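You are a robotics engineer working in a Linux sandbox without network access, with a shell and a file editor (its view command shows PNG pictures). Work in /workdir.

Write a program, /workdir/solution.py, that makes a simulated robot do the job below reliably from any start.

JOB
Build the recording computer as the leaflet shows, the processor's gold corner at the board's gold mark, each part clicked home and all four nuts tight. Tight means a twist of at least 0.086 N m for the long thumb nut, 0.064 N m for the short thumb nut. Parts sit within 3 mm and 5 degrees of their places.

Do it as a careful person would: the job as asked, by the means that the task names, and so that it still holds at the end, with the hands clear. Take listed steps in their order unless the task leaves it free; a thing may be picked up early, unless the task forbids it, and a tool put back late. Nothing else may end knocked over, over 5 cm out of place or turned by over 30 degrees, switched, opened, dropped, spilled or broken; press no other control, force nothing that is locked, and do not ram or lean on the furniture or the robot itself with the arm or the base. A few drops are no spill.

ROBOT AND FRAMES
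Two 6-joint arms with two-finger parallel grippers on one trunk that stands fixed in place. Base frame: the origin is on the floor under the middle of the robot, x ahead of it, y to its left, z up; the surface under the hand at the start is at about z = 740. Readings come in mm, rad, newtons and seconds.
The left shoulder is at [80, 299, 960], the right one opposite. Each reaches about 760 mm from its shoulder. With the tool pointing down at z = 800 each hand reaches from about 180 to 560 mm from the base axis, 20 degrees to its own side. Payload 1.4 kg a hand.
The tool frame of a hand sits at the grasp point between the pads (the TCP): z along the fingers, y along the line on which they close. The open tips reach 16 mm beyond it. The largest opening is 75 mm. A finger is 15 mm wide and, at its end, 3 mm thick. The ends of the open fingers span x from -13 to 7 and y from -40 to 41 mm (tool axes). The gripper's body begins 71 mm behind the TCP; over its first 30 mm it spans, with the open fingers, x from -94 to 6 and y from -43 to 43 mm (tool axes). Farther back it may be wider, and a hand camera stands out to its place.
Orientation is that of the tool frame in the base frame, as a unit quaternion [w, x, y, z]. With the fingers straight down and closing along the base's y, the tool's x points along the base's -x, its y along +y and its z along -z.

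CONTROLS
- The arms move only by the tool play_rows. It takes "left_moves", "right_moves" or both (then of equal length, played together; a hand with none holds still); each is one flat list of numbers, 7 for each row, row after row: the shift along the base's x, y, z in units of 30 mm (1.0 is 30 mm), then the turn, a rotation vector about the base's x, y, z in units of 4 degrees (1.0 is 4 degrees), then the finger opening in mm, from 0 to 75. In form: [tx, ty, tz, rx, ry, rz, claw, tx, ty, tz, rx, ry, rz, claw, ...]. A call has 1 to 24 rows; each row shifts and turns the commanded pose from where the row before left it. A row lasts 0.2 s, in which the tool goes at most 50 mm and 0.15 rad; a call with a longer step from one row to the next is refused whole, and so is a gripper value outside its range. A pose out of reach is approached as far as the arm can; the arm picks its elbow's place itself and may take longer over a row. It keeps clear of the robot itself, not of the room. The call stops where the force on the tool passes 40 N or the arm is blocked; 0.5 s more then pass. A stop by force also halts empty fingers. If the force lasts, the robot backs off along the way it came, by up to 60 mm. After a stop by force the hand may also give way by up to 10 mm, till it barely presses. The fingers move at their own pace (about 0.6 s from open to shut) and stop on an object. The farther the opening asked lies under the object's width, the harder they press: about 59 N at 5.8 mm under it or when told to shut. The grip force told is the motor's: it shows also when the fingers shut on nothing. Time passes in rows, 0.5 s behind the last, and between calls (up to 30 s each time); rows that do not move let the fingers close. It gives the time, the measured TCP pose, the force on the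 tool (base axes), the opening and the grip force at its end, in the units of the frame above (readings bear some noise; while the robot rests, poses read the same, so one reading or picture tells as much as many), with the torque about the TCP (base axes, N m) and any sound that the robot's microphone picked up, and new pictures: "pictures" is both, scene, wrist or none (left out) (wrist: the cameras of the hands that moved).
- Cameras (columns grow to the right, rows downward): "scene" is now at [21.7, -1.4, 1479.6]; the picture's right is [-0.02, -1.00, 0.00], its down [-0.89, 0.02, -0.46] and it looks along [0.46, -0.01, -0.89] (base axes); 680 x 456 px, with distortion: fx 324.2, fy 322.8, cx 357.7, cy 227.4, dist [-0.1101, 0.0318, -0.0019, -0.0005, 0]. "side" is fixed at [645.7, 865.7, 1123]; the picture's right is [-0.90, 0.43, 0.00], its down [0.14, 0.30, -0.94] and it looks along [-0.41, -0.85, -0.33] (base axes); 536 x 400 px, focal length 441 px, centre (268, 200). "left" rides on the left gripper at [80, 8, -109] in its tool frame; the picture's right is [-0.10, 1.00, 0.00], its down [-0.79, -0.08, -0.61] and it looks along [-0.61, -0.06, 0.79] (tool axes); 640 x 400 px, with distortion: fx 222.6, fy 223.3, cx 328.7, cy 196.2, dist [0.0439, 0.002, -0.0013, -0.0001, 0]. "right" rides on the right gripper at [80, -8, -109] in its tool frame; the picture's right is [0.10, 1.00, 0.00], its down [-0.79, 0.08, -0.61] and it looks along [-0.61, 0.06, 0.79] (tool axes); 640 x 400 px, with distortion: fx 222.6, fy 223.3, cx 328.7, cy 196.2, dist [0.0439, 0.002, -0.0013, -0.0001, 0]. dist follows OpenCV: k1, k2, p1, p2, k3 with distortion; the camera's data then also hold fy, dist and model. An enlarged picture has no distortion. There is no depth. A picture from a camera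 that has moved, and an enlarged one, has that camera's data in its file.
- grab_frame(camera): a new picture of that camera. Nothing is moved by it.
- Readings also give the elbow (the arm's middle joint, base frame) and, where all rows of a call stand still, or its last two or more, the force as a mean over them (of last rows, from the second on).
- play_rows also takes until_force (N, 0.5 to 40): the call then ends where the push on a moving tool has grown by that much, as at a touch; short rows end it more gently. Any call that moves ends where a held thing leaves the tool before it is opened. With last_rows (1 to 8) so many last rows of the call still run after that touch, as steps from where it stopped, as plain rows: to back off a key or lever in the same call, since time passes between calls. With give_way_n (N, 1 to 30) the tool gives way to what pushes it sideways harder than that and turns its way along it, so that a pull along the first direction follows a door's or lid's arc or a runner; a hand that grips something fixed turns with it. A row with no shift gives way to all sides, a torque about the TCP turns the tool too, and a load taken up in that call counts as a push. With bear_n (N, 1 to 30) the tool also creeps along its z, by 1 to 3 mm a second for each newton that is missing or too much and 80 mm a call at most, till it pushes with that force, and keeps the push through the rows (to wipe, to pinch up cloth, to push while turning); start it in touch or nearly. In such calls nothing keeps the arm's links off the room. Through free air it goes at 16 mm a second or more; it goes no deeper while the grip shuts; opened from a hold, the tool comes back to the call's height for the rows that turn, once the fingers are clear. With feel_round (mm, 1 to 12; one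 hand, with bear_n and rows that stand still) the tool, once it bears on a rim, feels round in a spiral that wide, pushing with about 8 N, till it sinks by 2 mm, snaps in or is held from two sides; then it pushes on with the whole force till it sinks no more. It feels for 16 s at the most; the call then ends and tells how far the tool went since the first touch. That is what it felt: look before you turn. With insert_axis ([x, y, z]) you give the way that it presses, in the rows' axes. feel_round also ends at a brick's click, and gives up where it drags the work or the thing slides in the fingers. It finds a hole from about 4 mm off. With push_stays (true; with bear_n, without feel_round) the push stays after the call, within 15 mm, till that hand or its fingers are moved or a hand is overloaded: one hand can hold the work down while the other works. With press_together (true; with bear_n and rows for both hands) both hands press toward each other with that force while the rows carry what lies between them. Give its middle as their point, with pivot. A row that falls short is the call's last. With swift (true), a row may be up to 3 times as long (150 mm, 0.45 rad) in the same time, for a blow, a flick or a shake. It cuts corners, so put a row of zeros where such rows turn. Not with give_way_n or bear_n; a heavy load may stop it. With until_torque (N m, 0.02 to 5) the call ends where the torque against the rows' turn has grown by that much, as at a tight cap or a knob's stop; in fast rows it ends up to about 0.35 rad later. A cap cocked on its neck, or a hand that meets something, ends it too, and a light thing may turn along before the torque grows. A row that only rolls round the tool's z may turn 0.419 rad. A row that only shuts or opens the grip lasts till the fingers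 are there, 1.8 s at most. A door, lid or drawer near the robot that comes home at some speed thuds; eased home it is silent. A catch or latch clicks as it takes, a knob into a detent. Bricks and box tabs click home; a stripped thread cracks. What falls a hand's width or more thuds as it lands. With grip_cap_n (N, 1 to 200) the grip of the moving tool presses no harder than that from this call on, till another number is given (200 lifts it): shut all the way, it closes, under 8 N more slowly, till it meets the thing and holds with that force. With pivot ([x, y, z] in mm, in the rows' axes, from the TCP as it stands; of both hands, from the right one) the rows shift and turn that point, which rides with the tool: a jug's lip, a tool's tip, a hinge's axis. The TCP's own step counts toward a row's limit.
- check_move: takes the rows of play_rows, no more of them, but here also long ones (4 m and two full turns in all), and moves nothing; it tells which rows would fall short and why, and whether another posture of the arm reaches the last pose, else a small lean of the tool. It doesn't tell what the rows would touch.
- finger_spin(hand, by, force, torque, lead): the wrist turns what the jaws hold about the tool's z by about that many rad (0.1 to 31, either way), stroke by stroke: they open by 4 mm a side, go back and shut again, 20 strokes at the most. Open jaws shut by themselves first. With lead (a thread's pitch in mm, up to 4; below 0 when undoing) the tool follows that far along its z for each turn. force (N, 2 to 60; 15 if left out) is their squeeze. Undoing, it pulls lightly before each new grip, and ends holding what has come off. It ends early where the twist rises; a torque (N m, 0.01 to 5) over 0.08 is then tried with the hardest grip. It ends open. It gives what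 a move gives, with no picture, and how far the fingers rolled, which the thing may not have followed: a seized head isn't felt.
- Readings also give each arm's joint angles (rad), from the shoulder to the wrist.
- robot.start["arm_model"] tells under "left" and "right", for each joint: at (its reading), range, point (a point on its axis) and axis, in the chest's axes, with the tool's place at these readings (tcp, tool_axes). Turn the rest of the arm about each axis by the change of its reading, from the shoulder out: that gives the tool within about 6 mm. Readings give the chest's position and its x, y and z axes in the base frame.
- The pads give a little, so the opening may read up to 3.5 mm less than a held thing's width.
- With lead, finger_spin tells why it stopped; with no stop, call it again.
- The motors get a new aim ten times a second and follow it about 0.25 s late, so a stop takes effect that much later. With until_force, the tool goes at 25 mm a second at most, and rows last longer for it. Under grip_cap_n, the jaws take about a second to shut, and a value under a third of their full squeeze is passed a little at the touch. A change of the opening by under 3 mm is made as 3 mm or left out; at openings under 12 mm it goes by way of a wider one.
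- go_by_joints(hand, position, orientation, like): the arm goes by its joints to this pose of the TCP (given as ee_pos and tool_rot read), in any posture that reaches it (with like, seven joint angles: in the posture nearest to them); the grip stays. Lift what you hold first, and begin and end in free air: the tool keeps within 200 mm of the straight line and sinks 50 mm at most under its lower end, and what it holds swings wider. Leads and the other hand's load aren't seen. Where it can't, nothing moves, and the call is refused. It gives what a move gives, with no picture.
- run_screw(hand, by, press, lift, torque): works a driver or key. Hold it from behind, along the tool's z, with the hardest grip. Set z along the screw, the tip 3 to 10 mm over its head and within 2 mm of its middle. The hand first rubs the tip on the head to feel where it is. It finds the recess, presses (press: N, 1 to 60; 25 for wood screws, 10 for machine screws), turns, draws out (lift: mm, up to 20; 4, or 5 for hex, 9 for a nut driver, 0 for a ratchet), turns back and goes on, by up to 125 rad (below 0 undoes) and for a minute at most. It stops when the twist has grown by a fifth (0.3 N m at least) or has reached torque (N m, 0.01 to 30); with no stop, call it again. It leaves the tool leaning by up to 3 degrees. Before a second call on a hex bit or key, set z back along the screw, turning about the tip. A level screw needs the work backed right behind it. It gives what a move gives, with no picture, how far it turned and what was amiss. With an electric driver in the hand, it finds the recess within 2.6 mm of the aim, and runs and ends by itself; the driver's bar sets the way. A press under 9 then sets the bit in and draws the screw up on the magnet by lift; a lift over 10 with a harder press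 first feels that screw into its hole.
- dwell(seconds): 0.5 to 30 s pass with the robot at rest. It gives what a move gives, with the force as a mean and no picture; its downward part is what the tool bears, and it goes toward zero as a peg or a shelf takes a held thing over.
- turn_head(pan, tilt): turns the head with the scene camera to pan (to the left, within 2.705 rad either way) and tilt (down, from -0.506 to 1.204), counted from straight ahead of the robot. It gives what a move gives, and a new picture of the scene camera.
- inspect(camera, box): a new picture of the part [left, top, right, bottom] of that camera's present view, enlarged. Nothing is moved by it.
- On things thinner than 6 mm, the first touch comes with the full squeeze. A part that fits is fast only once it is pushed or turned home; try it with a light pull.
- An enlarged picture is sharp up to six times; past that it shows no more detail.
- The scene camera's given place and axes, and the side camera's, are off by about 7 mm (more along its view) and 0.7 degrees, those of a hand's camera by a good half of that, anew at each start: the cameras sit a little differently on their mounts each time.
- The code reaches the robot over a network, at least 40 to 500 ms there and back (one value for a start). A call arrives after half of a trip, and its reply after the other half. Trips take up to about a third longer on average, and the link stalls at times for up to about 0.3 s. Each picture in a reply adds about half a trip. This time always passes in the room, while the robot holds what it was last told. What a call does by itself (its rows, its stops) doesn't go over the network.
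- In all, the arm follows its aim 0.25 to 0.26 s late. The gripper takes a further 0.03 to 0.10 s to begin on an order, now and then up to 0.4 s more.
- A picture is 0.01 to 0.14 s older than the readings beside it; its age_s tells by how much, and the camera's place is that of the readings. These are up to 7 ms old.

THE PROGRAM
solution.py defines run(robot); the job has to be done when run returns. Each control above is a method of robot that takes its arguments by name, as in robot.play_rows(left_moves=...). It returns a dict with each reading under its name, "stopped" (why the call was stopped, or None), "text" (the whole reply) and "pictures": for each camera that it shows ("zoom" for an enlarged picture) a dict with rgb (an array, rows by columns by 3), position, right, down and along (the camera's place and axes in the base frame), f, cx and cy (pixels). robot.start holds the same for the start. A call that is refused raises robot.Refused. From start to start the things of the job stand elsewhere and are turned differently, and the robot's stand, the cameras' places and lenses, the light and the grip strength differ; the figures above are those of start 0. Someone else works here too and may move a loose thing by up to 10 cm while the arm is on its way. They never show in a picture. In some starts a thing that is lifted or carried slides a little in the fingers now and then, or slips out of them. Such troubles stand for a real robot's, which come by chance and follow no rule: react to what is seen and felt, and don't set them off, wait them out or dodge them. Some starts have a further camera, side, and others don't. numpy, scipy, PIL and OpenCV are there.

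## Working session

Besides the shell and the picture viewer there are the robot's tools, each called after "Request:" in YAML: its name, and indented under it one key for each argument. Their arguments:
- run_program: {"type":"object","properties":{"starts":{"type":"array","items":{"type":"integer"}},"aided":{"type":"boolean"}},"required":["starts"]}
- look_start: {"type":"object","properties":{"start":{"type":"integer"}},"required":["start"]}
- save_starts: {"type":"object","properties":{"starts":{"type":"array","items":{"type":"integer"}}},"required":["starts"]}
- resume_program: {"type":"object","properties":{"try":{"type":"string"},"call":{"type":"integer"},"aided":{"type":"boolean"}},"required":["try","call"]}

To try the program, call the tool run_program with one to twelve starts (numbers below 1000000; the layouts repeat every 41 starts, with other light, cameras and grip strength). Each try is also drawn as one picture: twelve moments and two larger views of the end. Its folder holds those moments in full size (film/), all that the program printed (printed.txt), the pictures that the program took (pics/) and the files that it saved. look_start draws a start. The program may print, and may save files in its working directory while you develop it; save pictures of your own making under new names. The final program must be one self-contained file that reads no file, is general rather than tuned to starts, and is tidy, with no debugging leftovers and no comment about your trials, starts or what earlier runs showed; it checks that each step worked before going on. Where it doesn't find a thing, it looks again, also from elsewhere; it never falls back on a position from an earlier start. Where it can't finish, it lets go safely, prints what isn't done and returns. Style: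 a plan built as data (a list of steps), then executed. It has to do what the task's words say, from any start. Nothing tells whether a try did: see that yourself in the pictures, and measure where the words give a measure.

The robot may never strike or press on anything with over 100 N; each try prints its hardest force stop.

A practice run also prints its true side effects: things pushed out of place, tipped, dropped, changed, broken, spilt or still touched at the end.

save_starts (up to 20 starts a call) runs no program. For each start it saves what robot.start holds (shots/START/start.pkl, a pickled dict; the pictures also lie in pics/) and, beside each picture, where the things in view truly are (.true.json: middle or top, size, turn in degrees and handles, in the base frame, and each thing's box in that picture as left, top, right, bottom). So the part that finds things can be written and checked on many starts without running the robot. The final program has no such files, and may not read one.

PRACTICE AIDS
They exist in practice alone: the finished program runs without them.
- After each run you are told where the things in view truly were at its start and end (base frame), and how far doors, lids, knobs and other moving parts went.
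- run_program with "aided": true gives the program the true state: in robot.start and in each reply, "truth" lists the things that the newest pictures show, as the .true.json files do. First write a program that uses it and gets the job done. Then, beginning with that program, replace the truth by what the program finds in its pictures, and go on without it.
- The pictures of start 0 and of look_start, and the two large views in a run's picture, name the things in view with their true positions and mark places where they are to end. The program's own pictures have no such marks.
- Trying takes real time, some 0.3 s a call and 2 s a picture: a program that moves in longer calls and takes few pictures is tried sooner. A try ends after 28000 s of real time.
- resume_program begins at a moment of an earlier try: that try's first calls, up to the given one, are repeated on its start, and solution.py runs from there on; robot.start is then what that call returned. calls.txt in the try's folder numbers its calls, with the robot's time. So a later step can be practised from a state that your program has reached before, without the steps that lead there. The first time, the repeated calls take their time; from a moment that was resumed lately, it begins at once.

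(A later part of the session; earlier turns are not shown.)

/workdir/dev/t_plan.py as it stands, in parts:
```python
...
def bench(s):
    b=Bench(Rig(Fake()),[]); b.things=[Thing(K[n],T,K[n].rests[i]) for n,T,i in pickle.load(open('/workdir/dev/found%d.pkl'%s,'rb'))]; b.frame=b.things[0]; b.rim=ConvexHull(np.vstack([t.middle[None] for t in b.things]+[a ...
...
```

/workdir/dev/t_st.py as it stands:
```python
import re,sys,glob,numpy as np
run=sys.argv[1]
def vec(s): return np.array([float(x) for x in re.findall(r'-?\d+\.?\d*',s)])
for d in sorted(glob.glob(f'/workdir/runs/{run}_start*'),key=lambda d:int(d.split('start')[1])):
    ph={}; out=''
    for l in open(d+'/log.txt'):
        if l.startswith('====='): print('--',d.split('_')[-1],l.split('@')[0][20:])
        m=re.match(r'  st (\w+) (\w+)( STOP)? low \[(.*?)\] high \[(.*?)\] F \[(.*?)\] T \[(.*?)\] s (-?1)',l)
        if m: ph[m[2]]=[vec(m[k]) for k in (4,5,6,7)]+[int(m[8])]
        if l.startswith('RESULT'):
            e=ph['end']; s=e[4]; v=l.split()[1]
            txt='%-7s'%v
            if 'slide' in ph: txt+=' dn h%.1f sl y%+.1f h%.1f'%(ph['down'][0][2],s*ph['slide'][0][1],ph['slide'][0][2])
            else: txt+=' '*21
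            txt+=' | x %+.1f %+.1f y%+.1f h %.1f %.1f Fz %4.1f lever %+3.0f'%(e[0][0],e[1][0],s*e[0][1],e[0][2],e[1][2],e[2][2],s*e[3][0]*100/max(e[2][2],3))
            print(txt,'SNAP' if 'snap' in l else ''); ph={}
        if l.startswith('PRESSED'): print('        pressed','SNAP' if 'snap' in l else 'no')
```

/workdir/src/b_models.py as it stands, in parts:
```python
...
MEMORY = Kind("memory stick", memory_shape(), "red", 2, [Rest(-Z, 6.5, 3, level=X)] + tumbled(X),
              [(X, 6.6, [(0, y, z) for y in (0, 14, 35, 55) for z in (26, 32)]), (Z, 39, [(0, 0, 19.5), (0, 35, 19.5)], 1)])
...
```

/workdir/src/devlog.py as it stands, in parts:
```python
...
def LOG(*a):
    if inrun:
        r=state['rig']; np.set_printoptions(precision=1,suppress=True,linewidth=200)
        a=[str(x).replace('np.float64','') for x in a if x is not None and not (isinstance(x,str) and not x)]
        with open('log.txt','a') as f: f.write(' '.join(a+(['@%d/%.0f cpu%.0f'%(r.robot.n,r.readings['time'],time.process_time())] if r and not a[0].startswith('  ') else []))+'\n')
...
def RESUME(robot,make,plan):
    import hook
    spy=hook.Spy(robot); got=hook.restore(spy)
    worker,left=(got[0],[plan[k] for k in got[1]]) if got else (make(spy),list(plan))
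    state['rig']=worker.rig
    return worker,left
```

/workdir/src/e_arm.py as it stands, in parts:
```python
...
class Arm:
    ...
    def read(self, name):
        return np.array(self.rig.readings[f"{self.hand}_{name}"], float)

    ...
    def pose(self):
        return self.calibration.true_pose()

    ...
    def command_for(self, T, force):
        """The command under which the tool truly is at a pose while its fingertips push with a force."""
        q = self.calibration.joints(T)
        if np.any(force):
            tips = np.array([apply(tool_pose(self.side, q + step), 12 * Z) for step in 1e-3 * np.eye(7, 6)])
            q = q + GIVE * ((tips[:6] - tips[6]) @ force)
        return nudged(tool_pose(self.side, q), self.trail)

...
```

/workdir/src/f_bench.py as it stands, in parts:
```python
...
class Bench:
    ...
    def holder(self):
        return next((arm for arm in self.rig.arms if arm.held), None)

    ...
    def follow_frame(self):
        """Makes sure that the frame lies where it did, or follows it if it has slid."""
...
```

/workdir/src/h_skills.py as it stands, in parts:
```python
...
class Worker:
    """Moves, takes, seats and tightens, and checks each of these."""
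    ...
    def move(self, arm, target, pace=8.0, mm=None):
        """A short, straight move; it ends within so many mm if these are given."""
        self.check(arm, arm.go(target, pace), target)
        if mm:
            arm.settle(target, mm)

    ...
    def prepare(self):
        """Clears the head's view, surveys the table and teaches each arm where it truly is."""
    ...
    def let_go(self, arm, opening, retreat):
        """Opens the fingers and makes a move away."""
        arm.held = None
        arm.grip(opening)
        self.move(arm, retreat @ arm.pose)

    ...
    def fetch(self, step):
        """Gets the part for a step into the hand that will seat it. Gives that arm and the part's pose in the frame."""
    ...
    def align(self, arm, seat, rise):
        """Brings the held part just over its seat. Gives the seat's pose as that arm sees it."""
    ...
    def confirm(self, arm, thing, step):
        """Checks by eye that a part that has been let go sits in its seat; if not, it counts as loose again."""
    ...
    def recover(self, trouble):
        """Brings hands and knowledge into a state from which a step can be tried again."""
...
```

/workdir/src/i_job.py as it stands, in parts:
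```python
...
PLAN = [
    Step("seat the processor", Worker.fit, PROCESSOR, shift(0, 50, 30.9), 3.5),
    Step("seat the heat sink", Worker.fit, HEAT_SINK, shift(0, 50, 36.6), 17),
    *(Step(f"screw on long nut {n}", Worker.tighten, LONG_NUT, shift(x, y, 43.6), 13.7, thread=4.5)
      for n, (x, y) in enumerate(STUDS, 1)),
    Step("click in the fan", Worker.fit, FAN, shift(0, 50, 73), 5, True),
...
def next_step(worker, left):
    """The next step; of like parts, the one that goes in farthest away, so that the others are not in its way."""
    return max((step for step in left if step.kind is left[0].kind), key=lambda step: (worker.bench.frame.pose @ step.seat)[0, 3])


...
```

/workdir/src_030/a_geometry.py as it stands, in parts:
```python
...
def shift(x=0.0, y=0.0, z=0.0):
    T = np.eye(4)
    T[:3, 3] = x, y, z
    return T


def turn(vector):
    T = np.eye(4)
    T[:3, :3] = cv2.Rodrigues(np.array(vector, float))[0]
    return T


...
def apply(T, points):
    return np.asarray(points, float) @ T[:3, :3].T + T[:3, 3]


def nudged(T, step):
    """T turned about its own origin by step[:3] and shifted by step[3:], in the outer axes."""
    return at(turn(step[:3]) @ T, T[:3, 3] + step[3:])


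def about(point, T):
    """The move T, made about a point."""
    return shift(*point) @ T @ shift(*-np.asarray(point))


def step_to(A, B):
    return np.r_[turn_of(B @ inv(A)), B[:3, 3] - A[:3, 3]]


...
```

```bash
cd /workdir; sed -i "s/e=ph\['end'\]/e=ph.get('end',ph.get('down'))/" dev/t_st.py; python dev/t_st.py 032 | cut -c1-100
```

```text
-- start0 y stick 1 
tilt    dn h2.0 sl y-1.0 h0.9 | x -0.1 -0.3 y-0.9 h 3.2 4.5 Fz 11.8 lever -38 
tilt4d  dn h2.9 sl y+0.3 h2.6 | x -0.3 -0.1 y-0.1 h 3.8 4.8 Fz  9.1 lever  +7 
tiltd   dn h2.3 sl y-1.1 h1.7 | x -0.0 -0.5 y-1.1 h 3.5 4.8 Fz  9.6 lever -50 
dither                       | x +0.8 +0.0 y-0.8 h 2.8 3.3 Fz 12.7 lever  +2 
        pressed SNAP
-- start0 y stick 2 
tilt4d  dn h1.8 sl y+0.2 h1.9 | x -0.9 -0.0 y-0.5 h 3.5 4.0 Fz  8.3 lever  -6 
dither                       | x +0.4 +0.6 y+0.6 h 4.3 3.6 Fz  7.4 lever  -7 
tilt    dn h3.1 sl y+0.3 h2.2 | x +0.1 +0.4 y-0.3 h 2.8 3.5 Fz  7.3 lever -18 
tilt    dn h1.5 sl y-2.5 h1.6 | x -0.3 +0.2 y-1.1 h 2.6 4.1 Fz  9.2 lever -53 
        pressed no
tilt    dn h1.8 sl y+0.4 h1.8 | x -0.2 +0.5 y-0.4 h 2.6 3.9 Fz  8.4 lever  -4 
        pressed SNAP
-- start0 y stick 3 
plain                        | x +0.4 +0.7 y-0.4 h 3.7 3.5 Fz 10.9 lever  +3 
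tilt    dn h4.3 sl y+0.3 h3.8 | x +0.0 -0.1 y-0.6 h 3.9 4.8 Fz  9.5 lever -15 
tiltd   dn h1.6 sl y-1.2 h0.3 | x -0.3 -0.3 y-0.9 h 2.6 3.6 Fz 11.6 lever -37 
tiltd   dn h2.5 sl y-0.6 h1.9 | x -0.4 -0.4 y-1.8 h 3.7 5.0 Fz 11.3 lever -32 
        pressed no
tiltd   dn h6.0 sl y-0.4 h5.7 | x +0.4 +0.4 y-2.0 h 5.1 6.4 Fz 14.9 lever -15 
-- start1 y stick 2 
tilt4d  dn h2.1 sl y-0.4 h0.8 | x +0.2 +0.3 y+0.8 h 3.5 3.5 Fz  8.9 lever -21 
plain                        | x -0.9 -0.5 y-1.5 h 4.0 4.9 Fz  5.3 lever +28 
dither                       | x +0.1 +0.2 y-1.3 h 3.3 4.3 Fz  7.9 lever +29 
tilt    dn h3.7 sl y-3.4 h2.6 | x -0.2 +0.4 y-3.3 h 2.9 5.3 Fz  4.6 lever -46 
        pressed SNAP
-- start1 y stick 3 
tiltd   dn h3.3 sl y-0.4 h2.4 | x -0.0 -0.2 y-1.2 h 3.7 4.6 Fz 11.7 lever -51 
plain                        | x -0.2 +0.2 y+0.3 h 4.0 3.9 Fz 10.2 lever -19 
dither                       | x -0.5 -0.8 y+0.0 h 4.7 4.1 Fz  9.3 lever -18 
tiltd   dn h3.7 sl y-0.9 h3.3 | x -0.4 +0.2 y-1.0 h 5.0 5.3 Fz 10.6 lever -41 
tiltd   dn h3.6 sl y-1.0 h3.5 | x -0.5 -0.2 y-1.2 h 4.1 5.3 Fz 12.7 lever -34 
-- start2 y stick 1 
tilt    dn h2.5 sl y-1.4 h1.7 | x -0.4 +0.2 y-0.3 h 3.1 3.3 Fz 15.8 lever -10 
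tilt4d  dn h2.4 sl y-1.7 h1.8 | x -0.0 +0.3 y+0.4 h 2.6 2.8 Fz 18.9 lever  -4 
tiltd   dn h2.0 sl y-0.8 h1.0 | x -0.1 +0.1 y+0.3 h 2.8 2.8 Fz 15.9 lever -11 
tiltd   dn h2.2 sl y-1.4 h1.2 | x -0.5 -0.4 y-0.1 h 2.9 3.3 Fz 21.8 lever  -7 
        pressed no
tiltd   dn h3.1 sl y-0.8 h1.9 | x -0.6 -0.3 y-0.0 h 2.8 3.6 Fz 19.9 lever  -3 
        pressed no
-- start3 y stick 2 
tilt4d  dn h3.2 sl y-0.8 h2.1 | x +0.3 -0.5 y-1.2 h 3.1 4.3 Fz  7.9 lever -43 
tilt    dn h2.2 sl y-0.2 h1.1 | x +0.0 -0.5 y-2.0 h 1.9 5.0 Fz 10.8 lever -28 
dither                       | x +0.1 -0.6 y+0.3 h 3.6 3.4 Fz 11.0 lever +15 
tilt4d  dn h3.7 sl y+1.3 h3.8 | x -0.1 -0.5 y-0.4 h 3.1 4.1 Fz 10.4 lever +11 
        pressed SNAP
-- start3 y stick 3 
tiltd   dn h2.0 sl y-1.4 h0.5 | x -0.0 -0.3 y-1.9 h 2.0 4.3 Fz 18.1 lever  -7 
plain                        | x +0.2 +0.0 y-0.2 h 0.9 0.7 Fz  9.2 lever  +7 SNAP
-- start3 y stick 4 
plain                        | x +0.1 -0.2 y-1.1 h 3.9 4.2 Fz  8.6 lever +14 
dither                       | x -0.1 +0.1 y-1.1 h 2.8 4.7 Fz  9.5 lever +13 
tilt4d  dn h1.6 sl y-0.4 h0.1 | x +0.2 -0.1 y-1.9 h 2.7 5.6 Fz 11.7 lever  -6 
tilt    dn h2.0 sl y-0.7 h0.4 | x +0.7 -0.3 y-2.0 h 1.8 5.3 Fz  9.6 lever -30 
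        pressed no
tilt    dn h1.9 sl y-0.7 h0.9 | x +0.0 -0.5 y-1.7 h 2.3 5.1 Fz  9.6 lever -17 
        pressed no
-- start4 y stick 1 
tilt    dn h3.8 sl y-1.7 h3.0 | x -1.1 -0.7 y-2.3 h 4.0 6.1 Fz  9.7 lever -38 
tilt4d  dn h2.4 sl y-1.6 h0.7 | x +0.1 -0.6 y-2.3 h 3.0 6.2 Fz  6.2 lever -85 
plain                        | x -0.3 +0.1 y+0.2 h 4.0 4.1 Fz  7.8 lever  +8 
dither                       | x -0.1 +0.8 y+0.7 h 3.6 4.1 Fz  9.6 lever +32 
        pressed SNAP
-- start4 y stick 2 
plain                        | x +1.3 +0.9 y-1.2 h 3.4 4.7 Fz 10.4 lever -12 
dither                       | x +1.0 +0.8 y-1.0 h 3.1 2.7 Fz 12.3 lever  +2 
tiltd   dn h3.5 sl y-0.1 h2.9 | x +0.5 +0.2 y-1.9 h 3.8 5.0 Fz 10.8 lever -48 
tilt    dn h2.8 sl y-0.4 h1.1 | x +0.3 -0.1 y-1.7 h 3.0 4.9 Fz  9.8 lever -54 
        pressed no
tilt    dn h1.8 sl y+0.5 h1.5 | x +0.1 -0.3 y-1.2 h 1.1 3.4 Fz  9.0 lever -54 
        pressed no
-- start5 y stick 2 
tilt4d  dn h3.5 sl y-0.9 h1.1 | x +1.3 +1.1 y-1.7 h 3.9 5.3 Fz  9.4 lever -33 
tiltd   dn h3.6 sl y-0.2 h0.9 | x +1.7 +1.6 y-2.0 h 2.5 4.9 Fz  8.0 lever -76 
dither                       | x +0.4 +0.8 y+0.3 h 4.2 3.7 Fz  9.3 lever  -4 
tilt    dn h3.6 sl y-0.1 h2.5 | x +1.2 +1.0 y-1.1 h 3.3 4.8 Fz 11.4 lever -30 
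        pressed SNAP
-- start5 y stick 3 
dither                       | x -0.0 +0.0 y+0.5 h 2.5 2.9 Fz 14.6 lever  +4 
tilt4d  dn h1.8 sl y-0.0 h1.3 | x +0.4 -0.2 y-1.8 h 2.3 5.0 Fz 15.2 lever -31 
tilt    dn h1.6 sl y-0.4 h0.7 | x +0.6 +0.1 y-1.6 h 1.8 3.8 Fz 15.6 lever -29 
tiltd   dn h2.1 sl y-0.0 h1.4 | x +0.9 +0.1 y-1.1 h 1.3 3.1 Fz 12.1 lever -45 
        pressed no
tiltd   dn h1.7 sl y+0.0 h1.3 | x +0.2 -0.6 y-2.0 h 2.0 4.1 Fz 15.7 lever -27 
        pressed no
-- start6 y stick 1 
tilt    dn h2.1 sl y-0.9 h2.2 | x +0.5 +1.4 y-2.1 h 2.1 6.5 Fz  9.1 lever -40 
tilt4d  dn h2.4 sl y-1.8 h2.0 | x -0.1 +0.4 y-2.2 h 3.5 6.5 Fz 10.4 lever -39 
plain                        | x +0.7 +0.4 y-0.9 h 5.2 5.4 Fz  9.0 lever +12 
tiltd   dn h2.8 sl y-0.1 h2.2 | x -1.1 -0.1 y-1.6 h 2.8 7.1 Fz  8.0 lever  -0 
tiltd   dn h3.0 sl y-1.0 h2.0 | x +0.9 +0.8 y-2.5 h 2.5 6.2 Fz  6.7 lever -52 
        pressed no
-- start7 y stick 2 
-- start7 y stick 3 
-- start7 y stick 4 
tilt    dn h2.2 sl y-0.5 h1.8 | x +1.0 -0.4 y-0.6 h 3.1 3.5 Fz  7.6 lever -71 
plain                        | x +0.3 +0.2 y+1.5 h 4.4 3.9 Fz  7.6 lever  -5 
tilt4d  dn h1.8 sl y-1.5 h1.2 | x +0.5 -0.5 y-1.8 h 2.5 4.2 Fz  8.0 lever -52 
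tilt    dn h1.6 sl y-0.4 h0.1 | x +0.4 +0.1 y-1.6 h 1.4 3.8 Fz  6.8 lever -76 
        pressed no
tilt    dn h1.6 sl y-1.3 h1.7 | x +1.0 +0.1 y-2.1 h 2.5 4.1 Fz  5.4 lever -98 
        pressed no
-- start8 y stick 1 
tiltd   dn h3.5 sl y-1.5 h1.1 | x -0.9 -0.3 y-1.2 h 3.0 4.1 Fz  9.3 lever -32 
plain                        | x +0.4 +0.8 y+0.6 h 4.5 4.1 Fz  9.8 lever -11 
dither                       | x +0.7 +1.3 y-0.2 h 4.9 4.3 Fz 10.0 lever  -5 
dither                       | x +0.5 +0.7 y+0.2 h 4.5 4.1 Fz 11.3 lever -10 
        pressed SNAP
-- start8 y stick 2 
plain                        | x +2.1 +1.3 y+3.1 h 5.3 2.7 Fz  4.1 lever +51 
dither                       | x +0.3 +0.5 y+1.0 h 5.1 3.9 Fz  5.6 lever +43 
tiltd   dn h3.3 sl y-1.4 h2.0 | x +1.8 +1.8 y+1.2 h 4.2 2.8 Fz  6.5 lever  -9 
tilt    dn h4.5 sl y-3.0 h3.9 | x -0.3 +0.6 y-1.6 h 4.2 6.0 Fz  3.8 lever +16 
tilt    dn h3.8 sl y-2.3 h3.4 | x +0.2 +0.5 y-2.4 h 3.4 6.2 Fz  3.6 lever  -0 
-- start9 y stick 2 
tilt4d  dn h0.8 sl y+0.2 h1.6 | x -0.7 -1.1 y-0.9 h 3.1 4.6 Fz  9.6 lever -39 
tiltd   dn h2.2 sl y-0.3 h1.2 | x +0.1 -0.5 y-1.5 h 2.6 4.7 Fz  8.8 lever -53 
plain                        | x +0.0 -0.3 y-0.2 h 4.5 3.9 Fz  8.1 lever  +1 
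tilt    dn h1.4 sl y-1.1 h1.1 | x +0.3 -0.5 y-1.9 h 2.5 4.0 Fz  8.1 lever -59 
        pressed no
tilt    dn h2.1 sl y-0.3 h1.4 | x +0.1 -1.1 y-1.7 h 2.6 4.8 Fz  9.3 lever -53 
        pressed no
-- start10 y stick 1 
tiltd   dn h2.1 sl y-0.9 h1.2 | x -0.5 +0.1 y-1.3 h 3.4 5.0 Fz  9.3 lever -42 
tilt    dn h3.7 sl y-0.4 h2.1 | x +0.0 -0.0 y-1.6 h 4.1 5.8 Fz  8.7 lever -40 
tilt4d  dn h3.1 sl y+0.0 h1.9 | x +0.6 +0.4 y-1.7 h 4.6 5.9 Fz  9.2 lever -40 
tiltd   dn h2.1 sl y-0.1 h1.6 | x -0.2 -0.1 y-1.2 h 4.3 4.9 Fz  8.9 lever -40 
tiltd   dn h1.0 sl y-1.9 h0.8 | x -0.4 +0.2 y-1.4 h 2.9 4.8 Fz 10.8 lever -41 
        pressed no
-- start11 y stick 2 
dither                       | x +0.0 -0.4 y-0.5 h 4.4 4.0 Fz  7.1 lever  +7 
tilt4d  dn h2.6 sl y-0.8 h1.9 | x -0.9 +0.0 y-0.6 h 3.3 4.2 Fz  6.0 lever -10 
tilt    dn h3.8 sl y-1.4 h2.9 | x +0.1 -0.4 y-1.5 h 3.7 4.7 Fz  4.9 lever  +4 
tilt4d  dn h1.9 sl y-2.3 h1.5 | x +0.2 +0.6 y-1.5 h 2.8 3.9 Fz  7.9 lever  -1 
        pressed SNAP
-- start11 y stick 3 
tilt4d  dn h3.9 sl y-2.1 h3.5 | x +0.0 +0.3 y-3.5 h 4.1 7.1 Fz 16.0 lever -27 
tilt    dn h3.9 sl y-2.7 h3.8 | x +0.0 +0.4 y-3.8 h 3.8 6.6 Fz 14.9 lever -32 
dither                       | x +0.5 +0.3 y-1.0 h 2.3 2.7 Fz 11.9 lever  -3 SNAP
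-- start11 y stick 4 
plain                        | x +1.4 +1.2 y-0.2 h 4.3 4.0 Fz  6.9 lever  -1 
tilt    dn h1.2 sl y-0.3 h2.4 | x +0.0 +0.7 y-1.1 h 3.3 4.5 Fz  7.7 lever -30 
dither                       | x +0.4 +0.9 y+0.6 h 3.6 3.8 Fz  5.0 lever  +8 
tilt    dn h4.8 sl y+1.2 h5.0 | x -0.9 -0.1 y+0.7 h 4.3 3.7 Fz 11.9 lever  +4 
        pressed SNAP
```

```bash
cd /workdir; cat > exp/stick2.py <<'E'
import sys,os; sys.path.insert(0,'/workdir/src')
from i_job import *
def trial(w,arm,G,v,flip):
    H=inv(arm.hold); off=apply(H,12*Z)[1]; s=(1 if off>=0 else -1) if abs(off)>8 else (1 if flip%2 else -1)
    def P(dx=0,dy=0,h=0,tilt=0): return G@shift(dx,s*dy,h)@about((0,s*66.7,0),turn(X*-s*rad(tilt)))@H
    def log(tag):
        R=G[:3,:3].T
        c=apply(inv(G)@arm.pose@arm.hold,[(0,s*66.7,0),(0,-s*66.7,0)])
        lo,hi=c[0]-(0,s*66.7,0),c[1]+(0,s*66.7,0); F=R@arm.read('force'); T=R@arm.read('wrist_torque')
        LOG('  st %s %-6s x %+.1f %+.1f y %+.1f h %.1f %.1f F %+.0f %+.0f %+.0f T %+.2f off %.0f'%(v,tag,lo[0],hi[0],s*lo[1],lo[2],hi[2],F[0],s*F[1],F[2],s*T[0],s*off),w.rig.sounds)
        return s*lo[1],lo[2],hi[2],F[2],s*T[0]
    ax,ay=G[:3,0],s*G[:3,1]
    def play(tag,rows):
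        r=arm.play([arm.command_for(T,fx*ax+fy*ay-fz*Z) for T,fx,fy,fz in rows]); return log(tag+('STOP' if r['stopped'] else ''))
    def ramp(A,B,n): return [nudged(A,step_to(A,B)*(k+1)/n) for k in range(n)]
    if v=='wig':
        play('down',[(T,0,0,0) for T in ramp(P(h=9),P(h=4),3)])
        for fz in (3,6,9,13,17,21,25,29):
            a=min(0.5*fz,4)
            y,lo,hi,F,T=play('f%d'%fz,[(P(h=max(4-fz/6,2)),a*i,a*j,fz) for i,j in ((1,0),(1,0),(-1,0),(-1,0),(0,1),(0,1),(0,-1),(0,-1),(0,0))])
            if 'snap' in w.rig.sounds: break
        arm.play([arm.command_for(P(h=0.5 if 'snap' in w.rig.sounds else 3),-fz*k*Z) for k in (1,0.7,0.4,0.15,0)])
    else:
        t=3; f=5 if v=='slant5' else 3.5
        A=P(dy=-2.5,h=8.5,tilt=t); w.move(arm,A,6,0.6); log('over')
        B=P(dy=-2.5,h=1,tilt=t); play('down',[(T,0,0,0) for T in ramp(A,B,4)])
        C=P(h=1,tilt=t); y,lo,hi,F,T=play('slide',[(T,0,f*(k+1)/6,1) for k,T in enumerate(ramp(B,C,6))])
        if y>5:
            arm.play([arm.command_for(C,0)]); return
        D=P(h=2.5); play('level',[(T,0,f,1+k/2) for k,T in enumerate(ramp(C,D,6))])
        for fz in (7,11,15,19,23,27,31):
            f*=0.8
            play('f%d'%fz,[(P(h=2),0,f,fz)])
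            if 'snap' in w.rig.sounds: break
        arm.play([arm.command_for(P(h=0.5 if 'snap' in w.rig.sounds else 3),-fz*k*Z) for k in (1,0.7,0.4,0.15,0)])
def run(robot):
    w,_=RESUME(robot,lambda spy: Worker(spy,[s.kind for s in PLAN]),PLAN); n=int(os.getcwd().split('start')[-1])
    w.prepare(); V=['wig','slant5','wig','slant3']
    left=[s for s in PLAN if s.kind is MEMORY]
    for i in range(4):
        step=next_step(w,left); left.remove(step)
        try:
            LOG('=====',step.name); arm,seat=w.fetch(step); thing=arm.held
            for k in range(4):
                v=V[(n+i+k//2)%4]
                G=w.align(arm,seat,step.rise); w.rig.sounds=''
                trial(w,arm,G,v,k+n//4); LOG('RESULT',v,k,'tilt %.0f'%np.degrees(np.arccos(-arm.pose[2,2])),w.rig.sounds)
                if 'snap' in w.rig.sounds: break
                w.move(arm,shift(z=step.rise+12)@G@inv(arm.hold),4); arm.grasped=arm.hold,1.0,arm.grasped[2]
            else:
                return
            w.let_go(arm,15,shift(z=HOVER)); thing.seat,thing.pose=seat,w.bench.frame.pose@seat
            w.bench.follow_frame(); w.confirm(arm,thing,step)
        except Trouble as t:
            LOG('TROUBLE',t); w.recover(t)
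            if w.bench.holder(): return
E
cp exp/stick2.py solution.py; python -c "import ast;ast.parse(open('solution.py').read())"; cat build.py; cat dev/hook.py; cat src/devlog.py
```

```text
"""python build.py dev|final"""
import sys,glob,re
if sys.argv[1]=='dev':
    import shutil,time,os
    d='/workdir/snap/%d'%time.time(); shutil.copytree('/workdir/src',d,ignore=shutil.ignore_patterns('__pycache__'))
    open('/workdir/solution.py','w').write("import sys; sys.path.insert(0,'%s')\nfrom i_job import *\n"%d)
else:
    parts=[]
    for f in sorted(glob.glob('/workdir/src/[a-i]_*.py')):
        lines=[]
        for l in open(f).read().split('\n'):
            if re.match(r'from [a-i]_\w+ import \*',l) or l.endswith('# dev') or re.match(r'\s*(LOG|SHOT|MARK)\(',l): continue
            lines.append(l.replace('# final: ',''))
        parts.append('\n'.join(lines).strip('\n'))
    head=open('/workdir/src/header.txt').read()
    open(sys.argv[2] if len(sys.argv)>2 else '/workdir/solution.py','w').write(head+'\n\n\n'.join(parts)+'\n')
"""dev helpers: checkpoints, logging"""
import sys; sys.path.append('/workdir/src')
import sys,os,time,pickle,copyreg,hashlib; sys.path.insert(0,'/workdir/dev')
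import numpy as np, cv2
cv2.setNumThreads(1)
np.set_printoptions(precision=2,suppress=True,linewidth=170)
import b_models as M
class Spy:
    def __init__(s,robot,n=0): s.r=robot; s.n=n; s.start=robot.start; s.Refused=robot.Refused; s.truth=robot.start.get('truth'); s.t=robot.start.get('time')
    def __getattr__(s,k):
        if k.startswith('__'): raise AttributeError(k)
        def f(**a):
            s.n+=1; r=getattr(s.r,k)(**a)
            if r.get('truth'):
                s.truth=r['truth']
                with open('truth.txt','a') as f: f.write('%d %s\n'%(s.n,'; '.join('%s %s y%s t%s'%(t['name'],t.get('centre'),t.get('yaw'),t.get('tilt')) for t in s.truth)))
            x=[l for l in r['text'].split('\n') if not l.startswith(('left_','right_','left joints','right joints','chest','head','time','truth','stops so far','Picture','picture','zoom'))]
            if x and k=='play_rows':
                with open('texts.txt','a') as f: f.write('%d %s\n'%(s.n,' | '.join(x)[:400]))
            s.t=r.get('time',s.t); s.last=r
            return r
        return f
def consts():
    d={}
    for k,v in vars(M).items():
        if isinstance(v,(M.Kind,M.Shape)): d[k]=v
        if isinstance(v,M.Kind):
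            for i,r in enumerate(v.rests): d['%s.%d'%(k,i)]=r
            d[k+'.shape']=v.shape
    return d
def dump(obj,path):
    ids={id(v):k for k,v in consts().items()}
    class P(pickle.Pickler):
        def persistent_id(s,o): return 'robot' if isinstance(o,Spy) else ids.get(id(o))
    with open(path,'wb') as f: P(f).dump(obj)
def load(path,robot=None):
    d=consts()
    class U(pickle.Unpickler):
        def persistent_load(s,k): return robot if k=='robot' else d[k]
    return U(open(path,'rb')).load()
import glob
def key(r): return '_'.join('%.1f'%v for v in np.r_[r['time'],r['left_ee_pos'],r['right_ee_pos']])
os.makedirs('/workdir/ck',exist_ok=True)
def checkpoint(obj,rig,name=''):
    r=rig.call('dwell',seconds=0.5); dump((obj,rig.robot.n),'/workdir/ck/%s.pkl'%key(r))
def restore(robot):
    if not robot.start.get('time'): return None
    v=lambda k:np.array(k.split('_'),float); me=v(key(robot.start))
    d,f=min((np.linalg.norm(v(os.path.basename(f)[:-4])-me)-1e-5*(os.path.getmtime(f)-time.time()),f) for f in glob.glob('/workdir/ck/*.pkl'))
    if d>2: print('restore off by',d)
    obj,robot.n=load(f,robot); return obj
src=open('/workdir/dev/meas.py').read()
from c_vision import *
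exec(src[src.index('def draw'):src.index('def shows')])
count=[0]
def shot(picture,bodies,name,**k):
    count[0]+=1; cv2.imwrite('o%03d_%s.jpg'%(count[0],name),draw(picture,bodies,**k)[...,::-1])
"""dev only: logging hooks, stripped by the build"""
import os,sys,time,numpy as np
sys.path.insert(0,'/workdir/dev')
inrun='/runs/' in os.getcwd()
state={'n':0,'rig':None,'truth':{}}
def LOG(*a):
    if inrun:
        r=state['rig']; np.set_printoptions(precision=1,suppress=True,linewidth=200)
        a=[str(x).replace('np.float64','') for x in a if x is not None and not (isinstance(x,str) and not x)]
        with open('log.txt','a') as f: f.write(' '.join(a+(['@%d/%.0f cpu%.0f'%(r.robot.n,r.readings['time'],time.process_time())] if r and not a[0].startswith('  ') else []))+'\n')
def ST(A,B):
    from a_geometry import step_to
    s=step_to(A,B); return '[%.1f %.1f %.1f|%.1f %.1f %.1f]'%tuple(np.r_[np.degrees(s[:3]),s[3:]])
def SHOT(picture,bodies,name):
    if inrun and picture is not None:
        import hook,cv2
        r=state['rig']; state['n']+=1
        cv2.imwrite('o%04d_%d%s.jpg'%(r.robot.n,state['n']%10,name),hook.draw(picture,bodies)[...,::-1],[cv2.IMWRITE_JPEG_QUALITY,85])
def MARK(job,name):
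    if inrun:
        import hook; hook.checkpoint(job,state['rig']); LOG('=====',name)
def RESUME(robot,make,plan):
    import hook
    spy=hook.Spy(robot); got=hook.restore(spy)
    worker,left=(got[0],[plan[k] for k in got[1]]) if got else (make(spy),list(plan))
    state['rig']=worker.rig
    return worker,left
```

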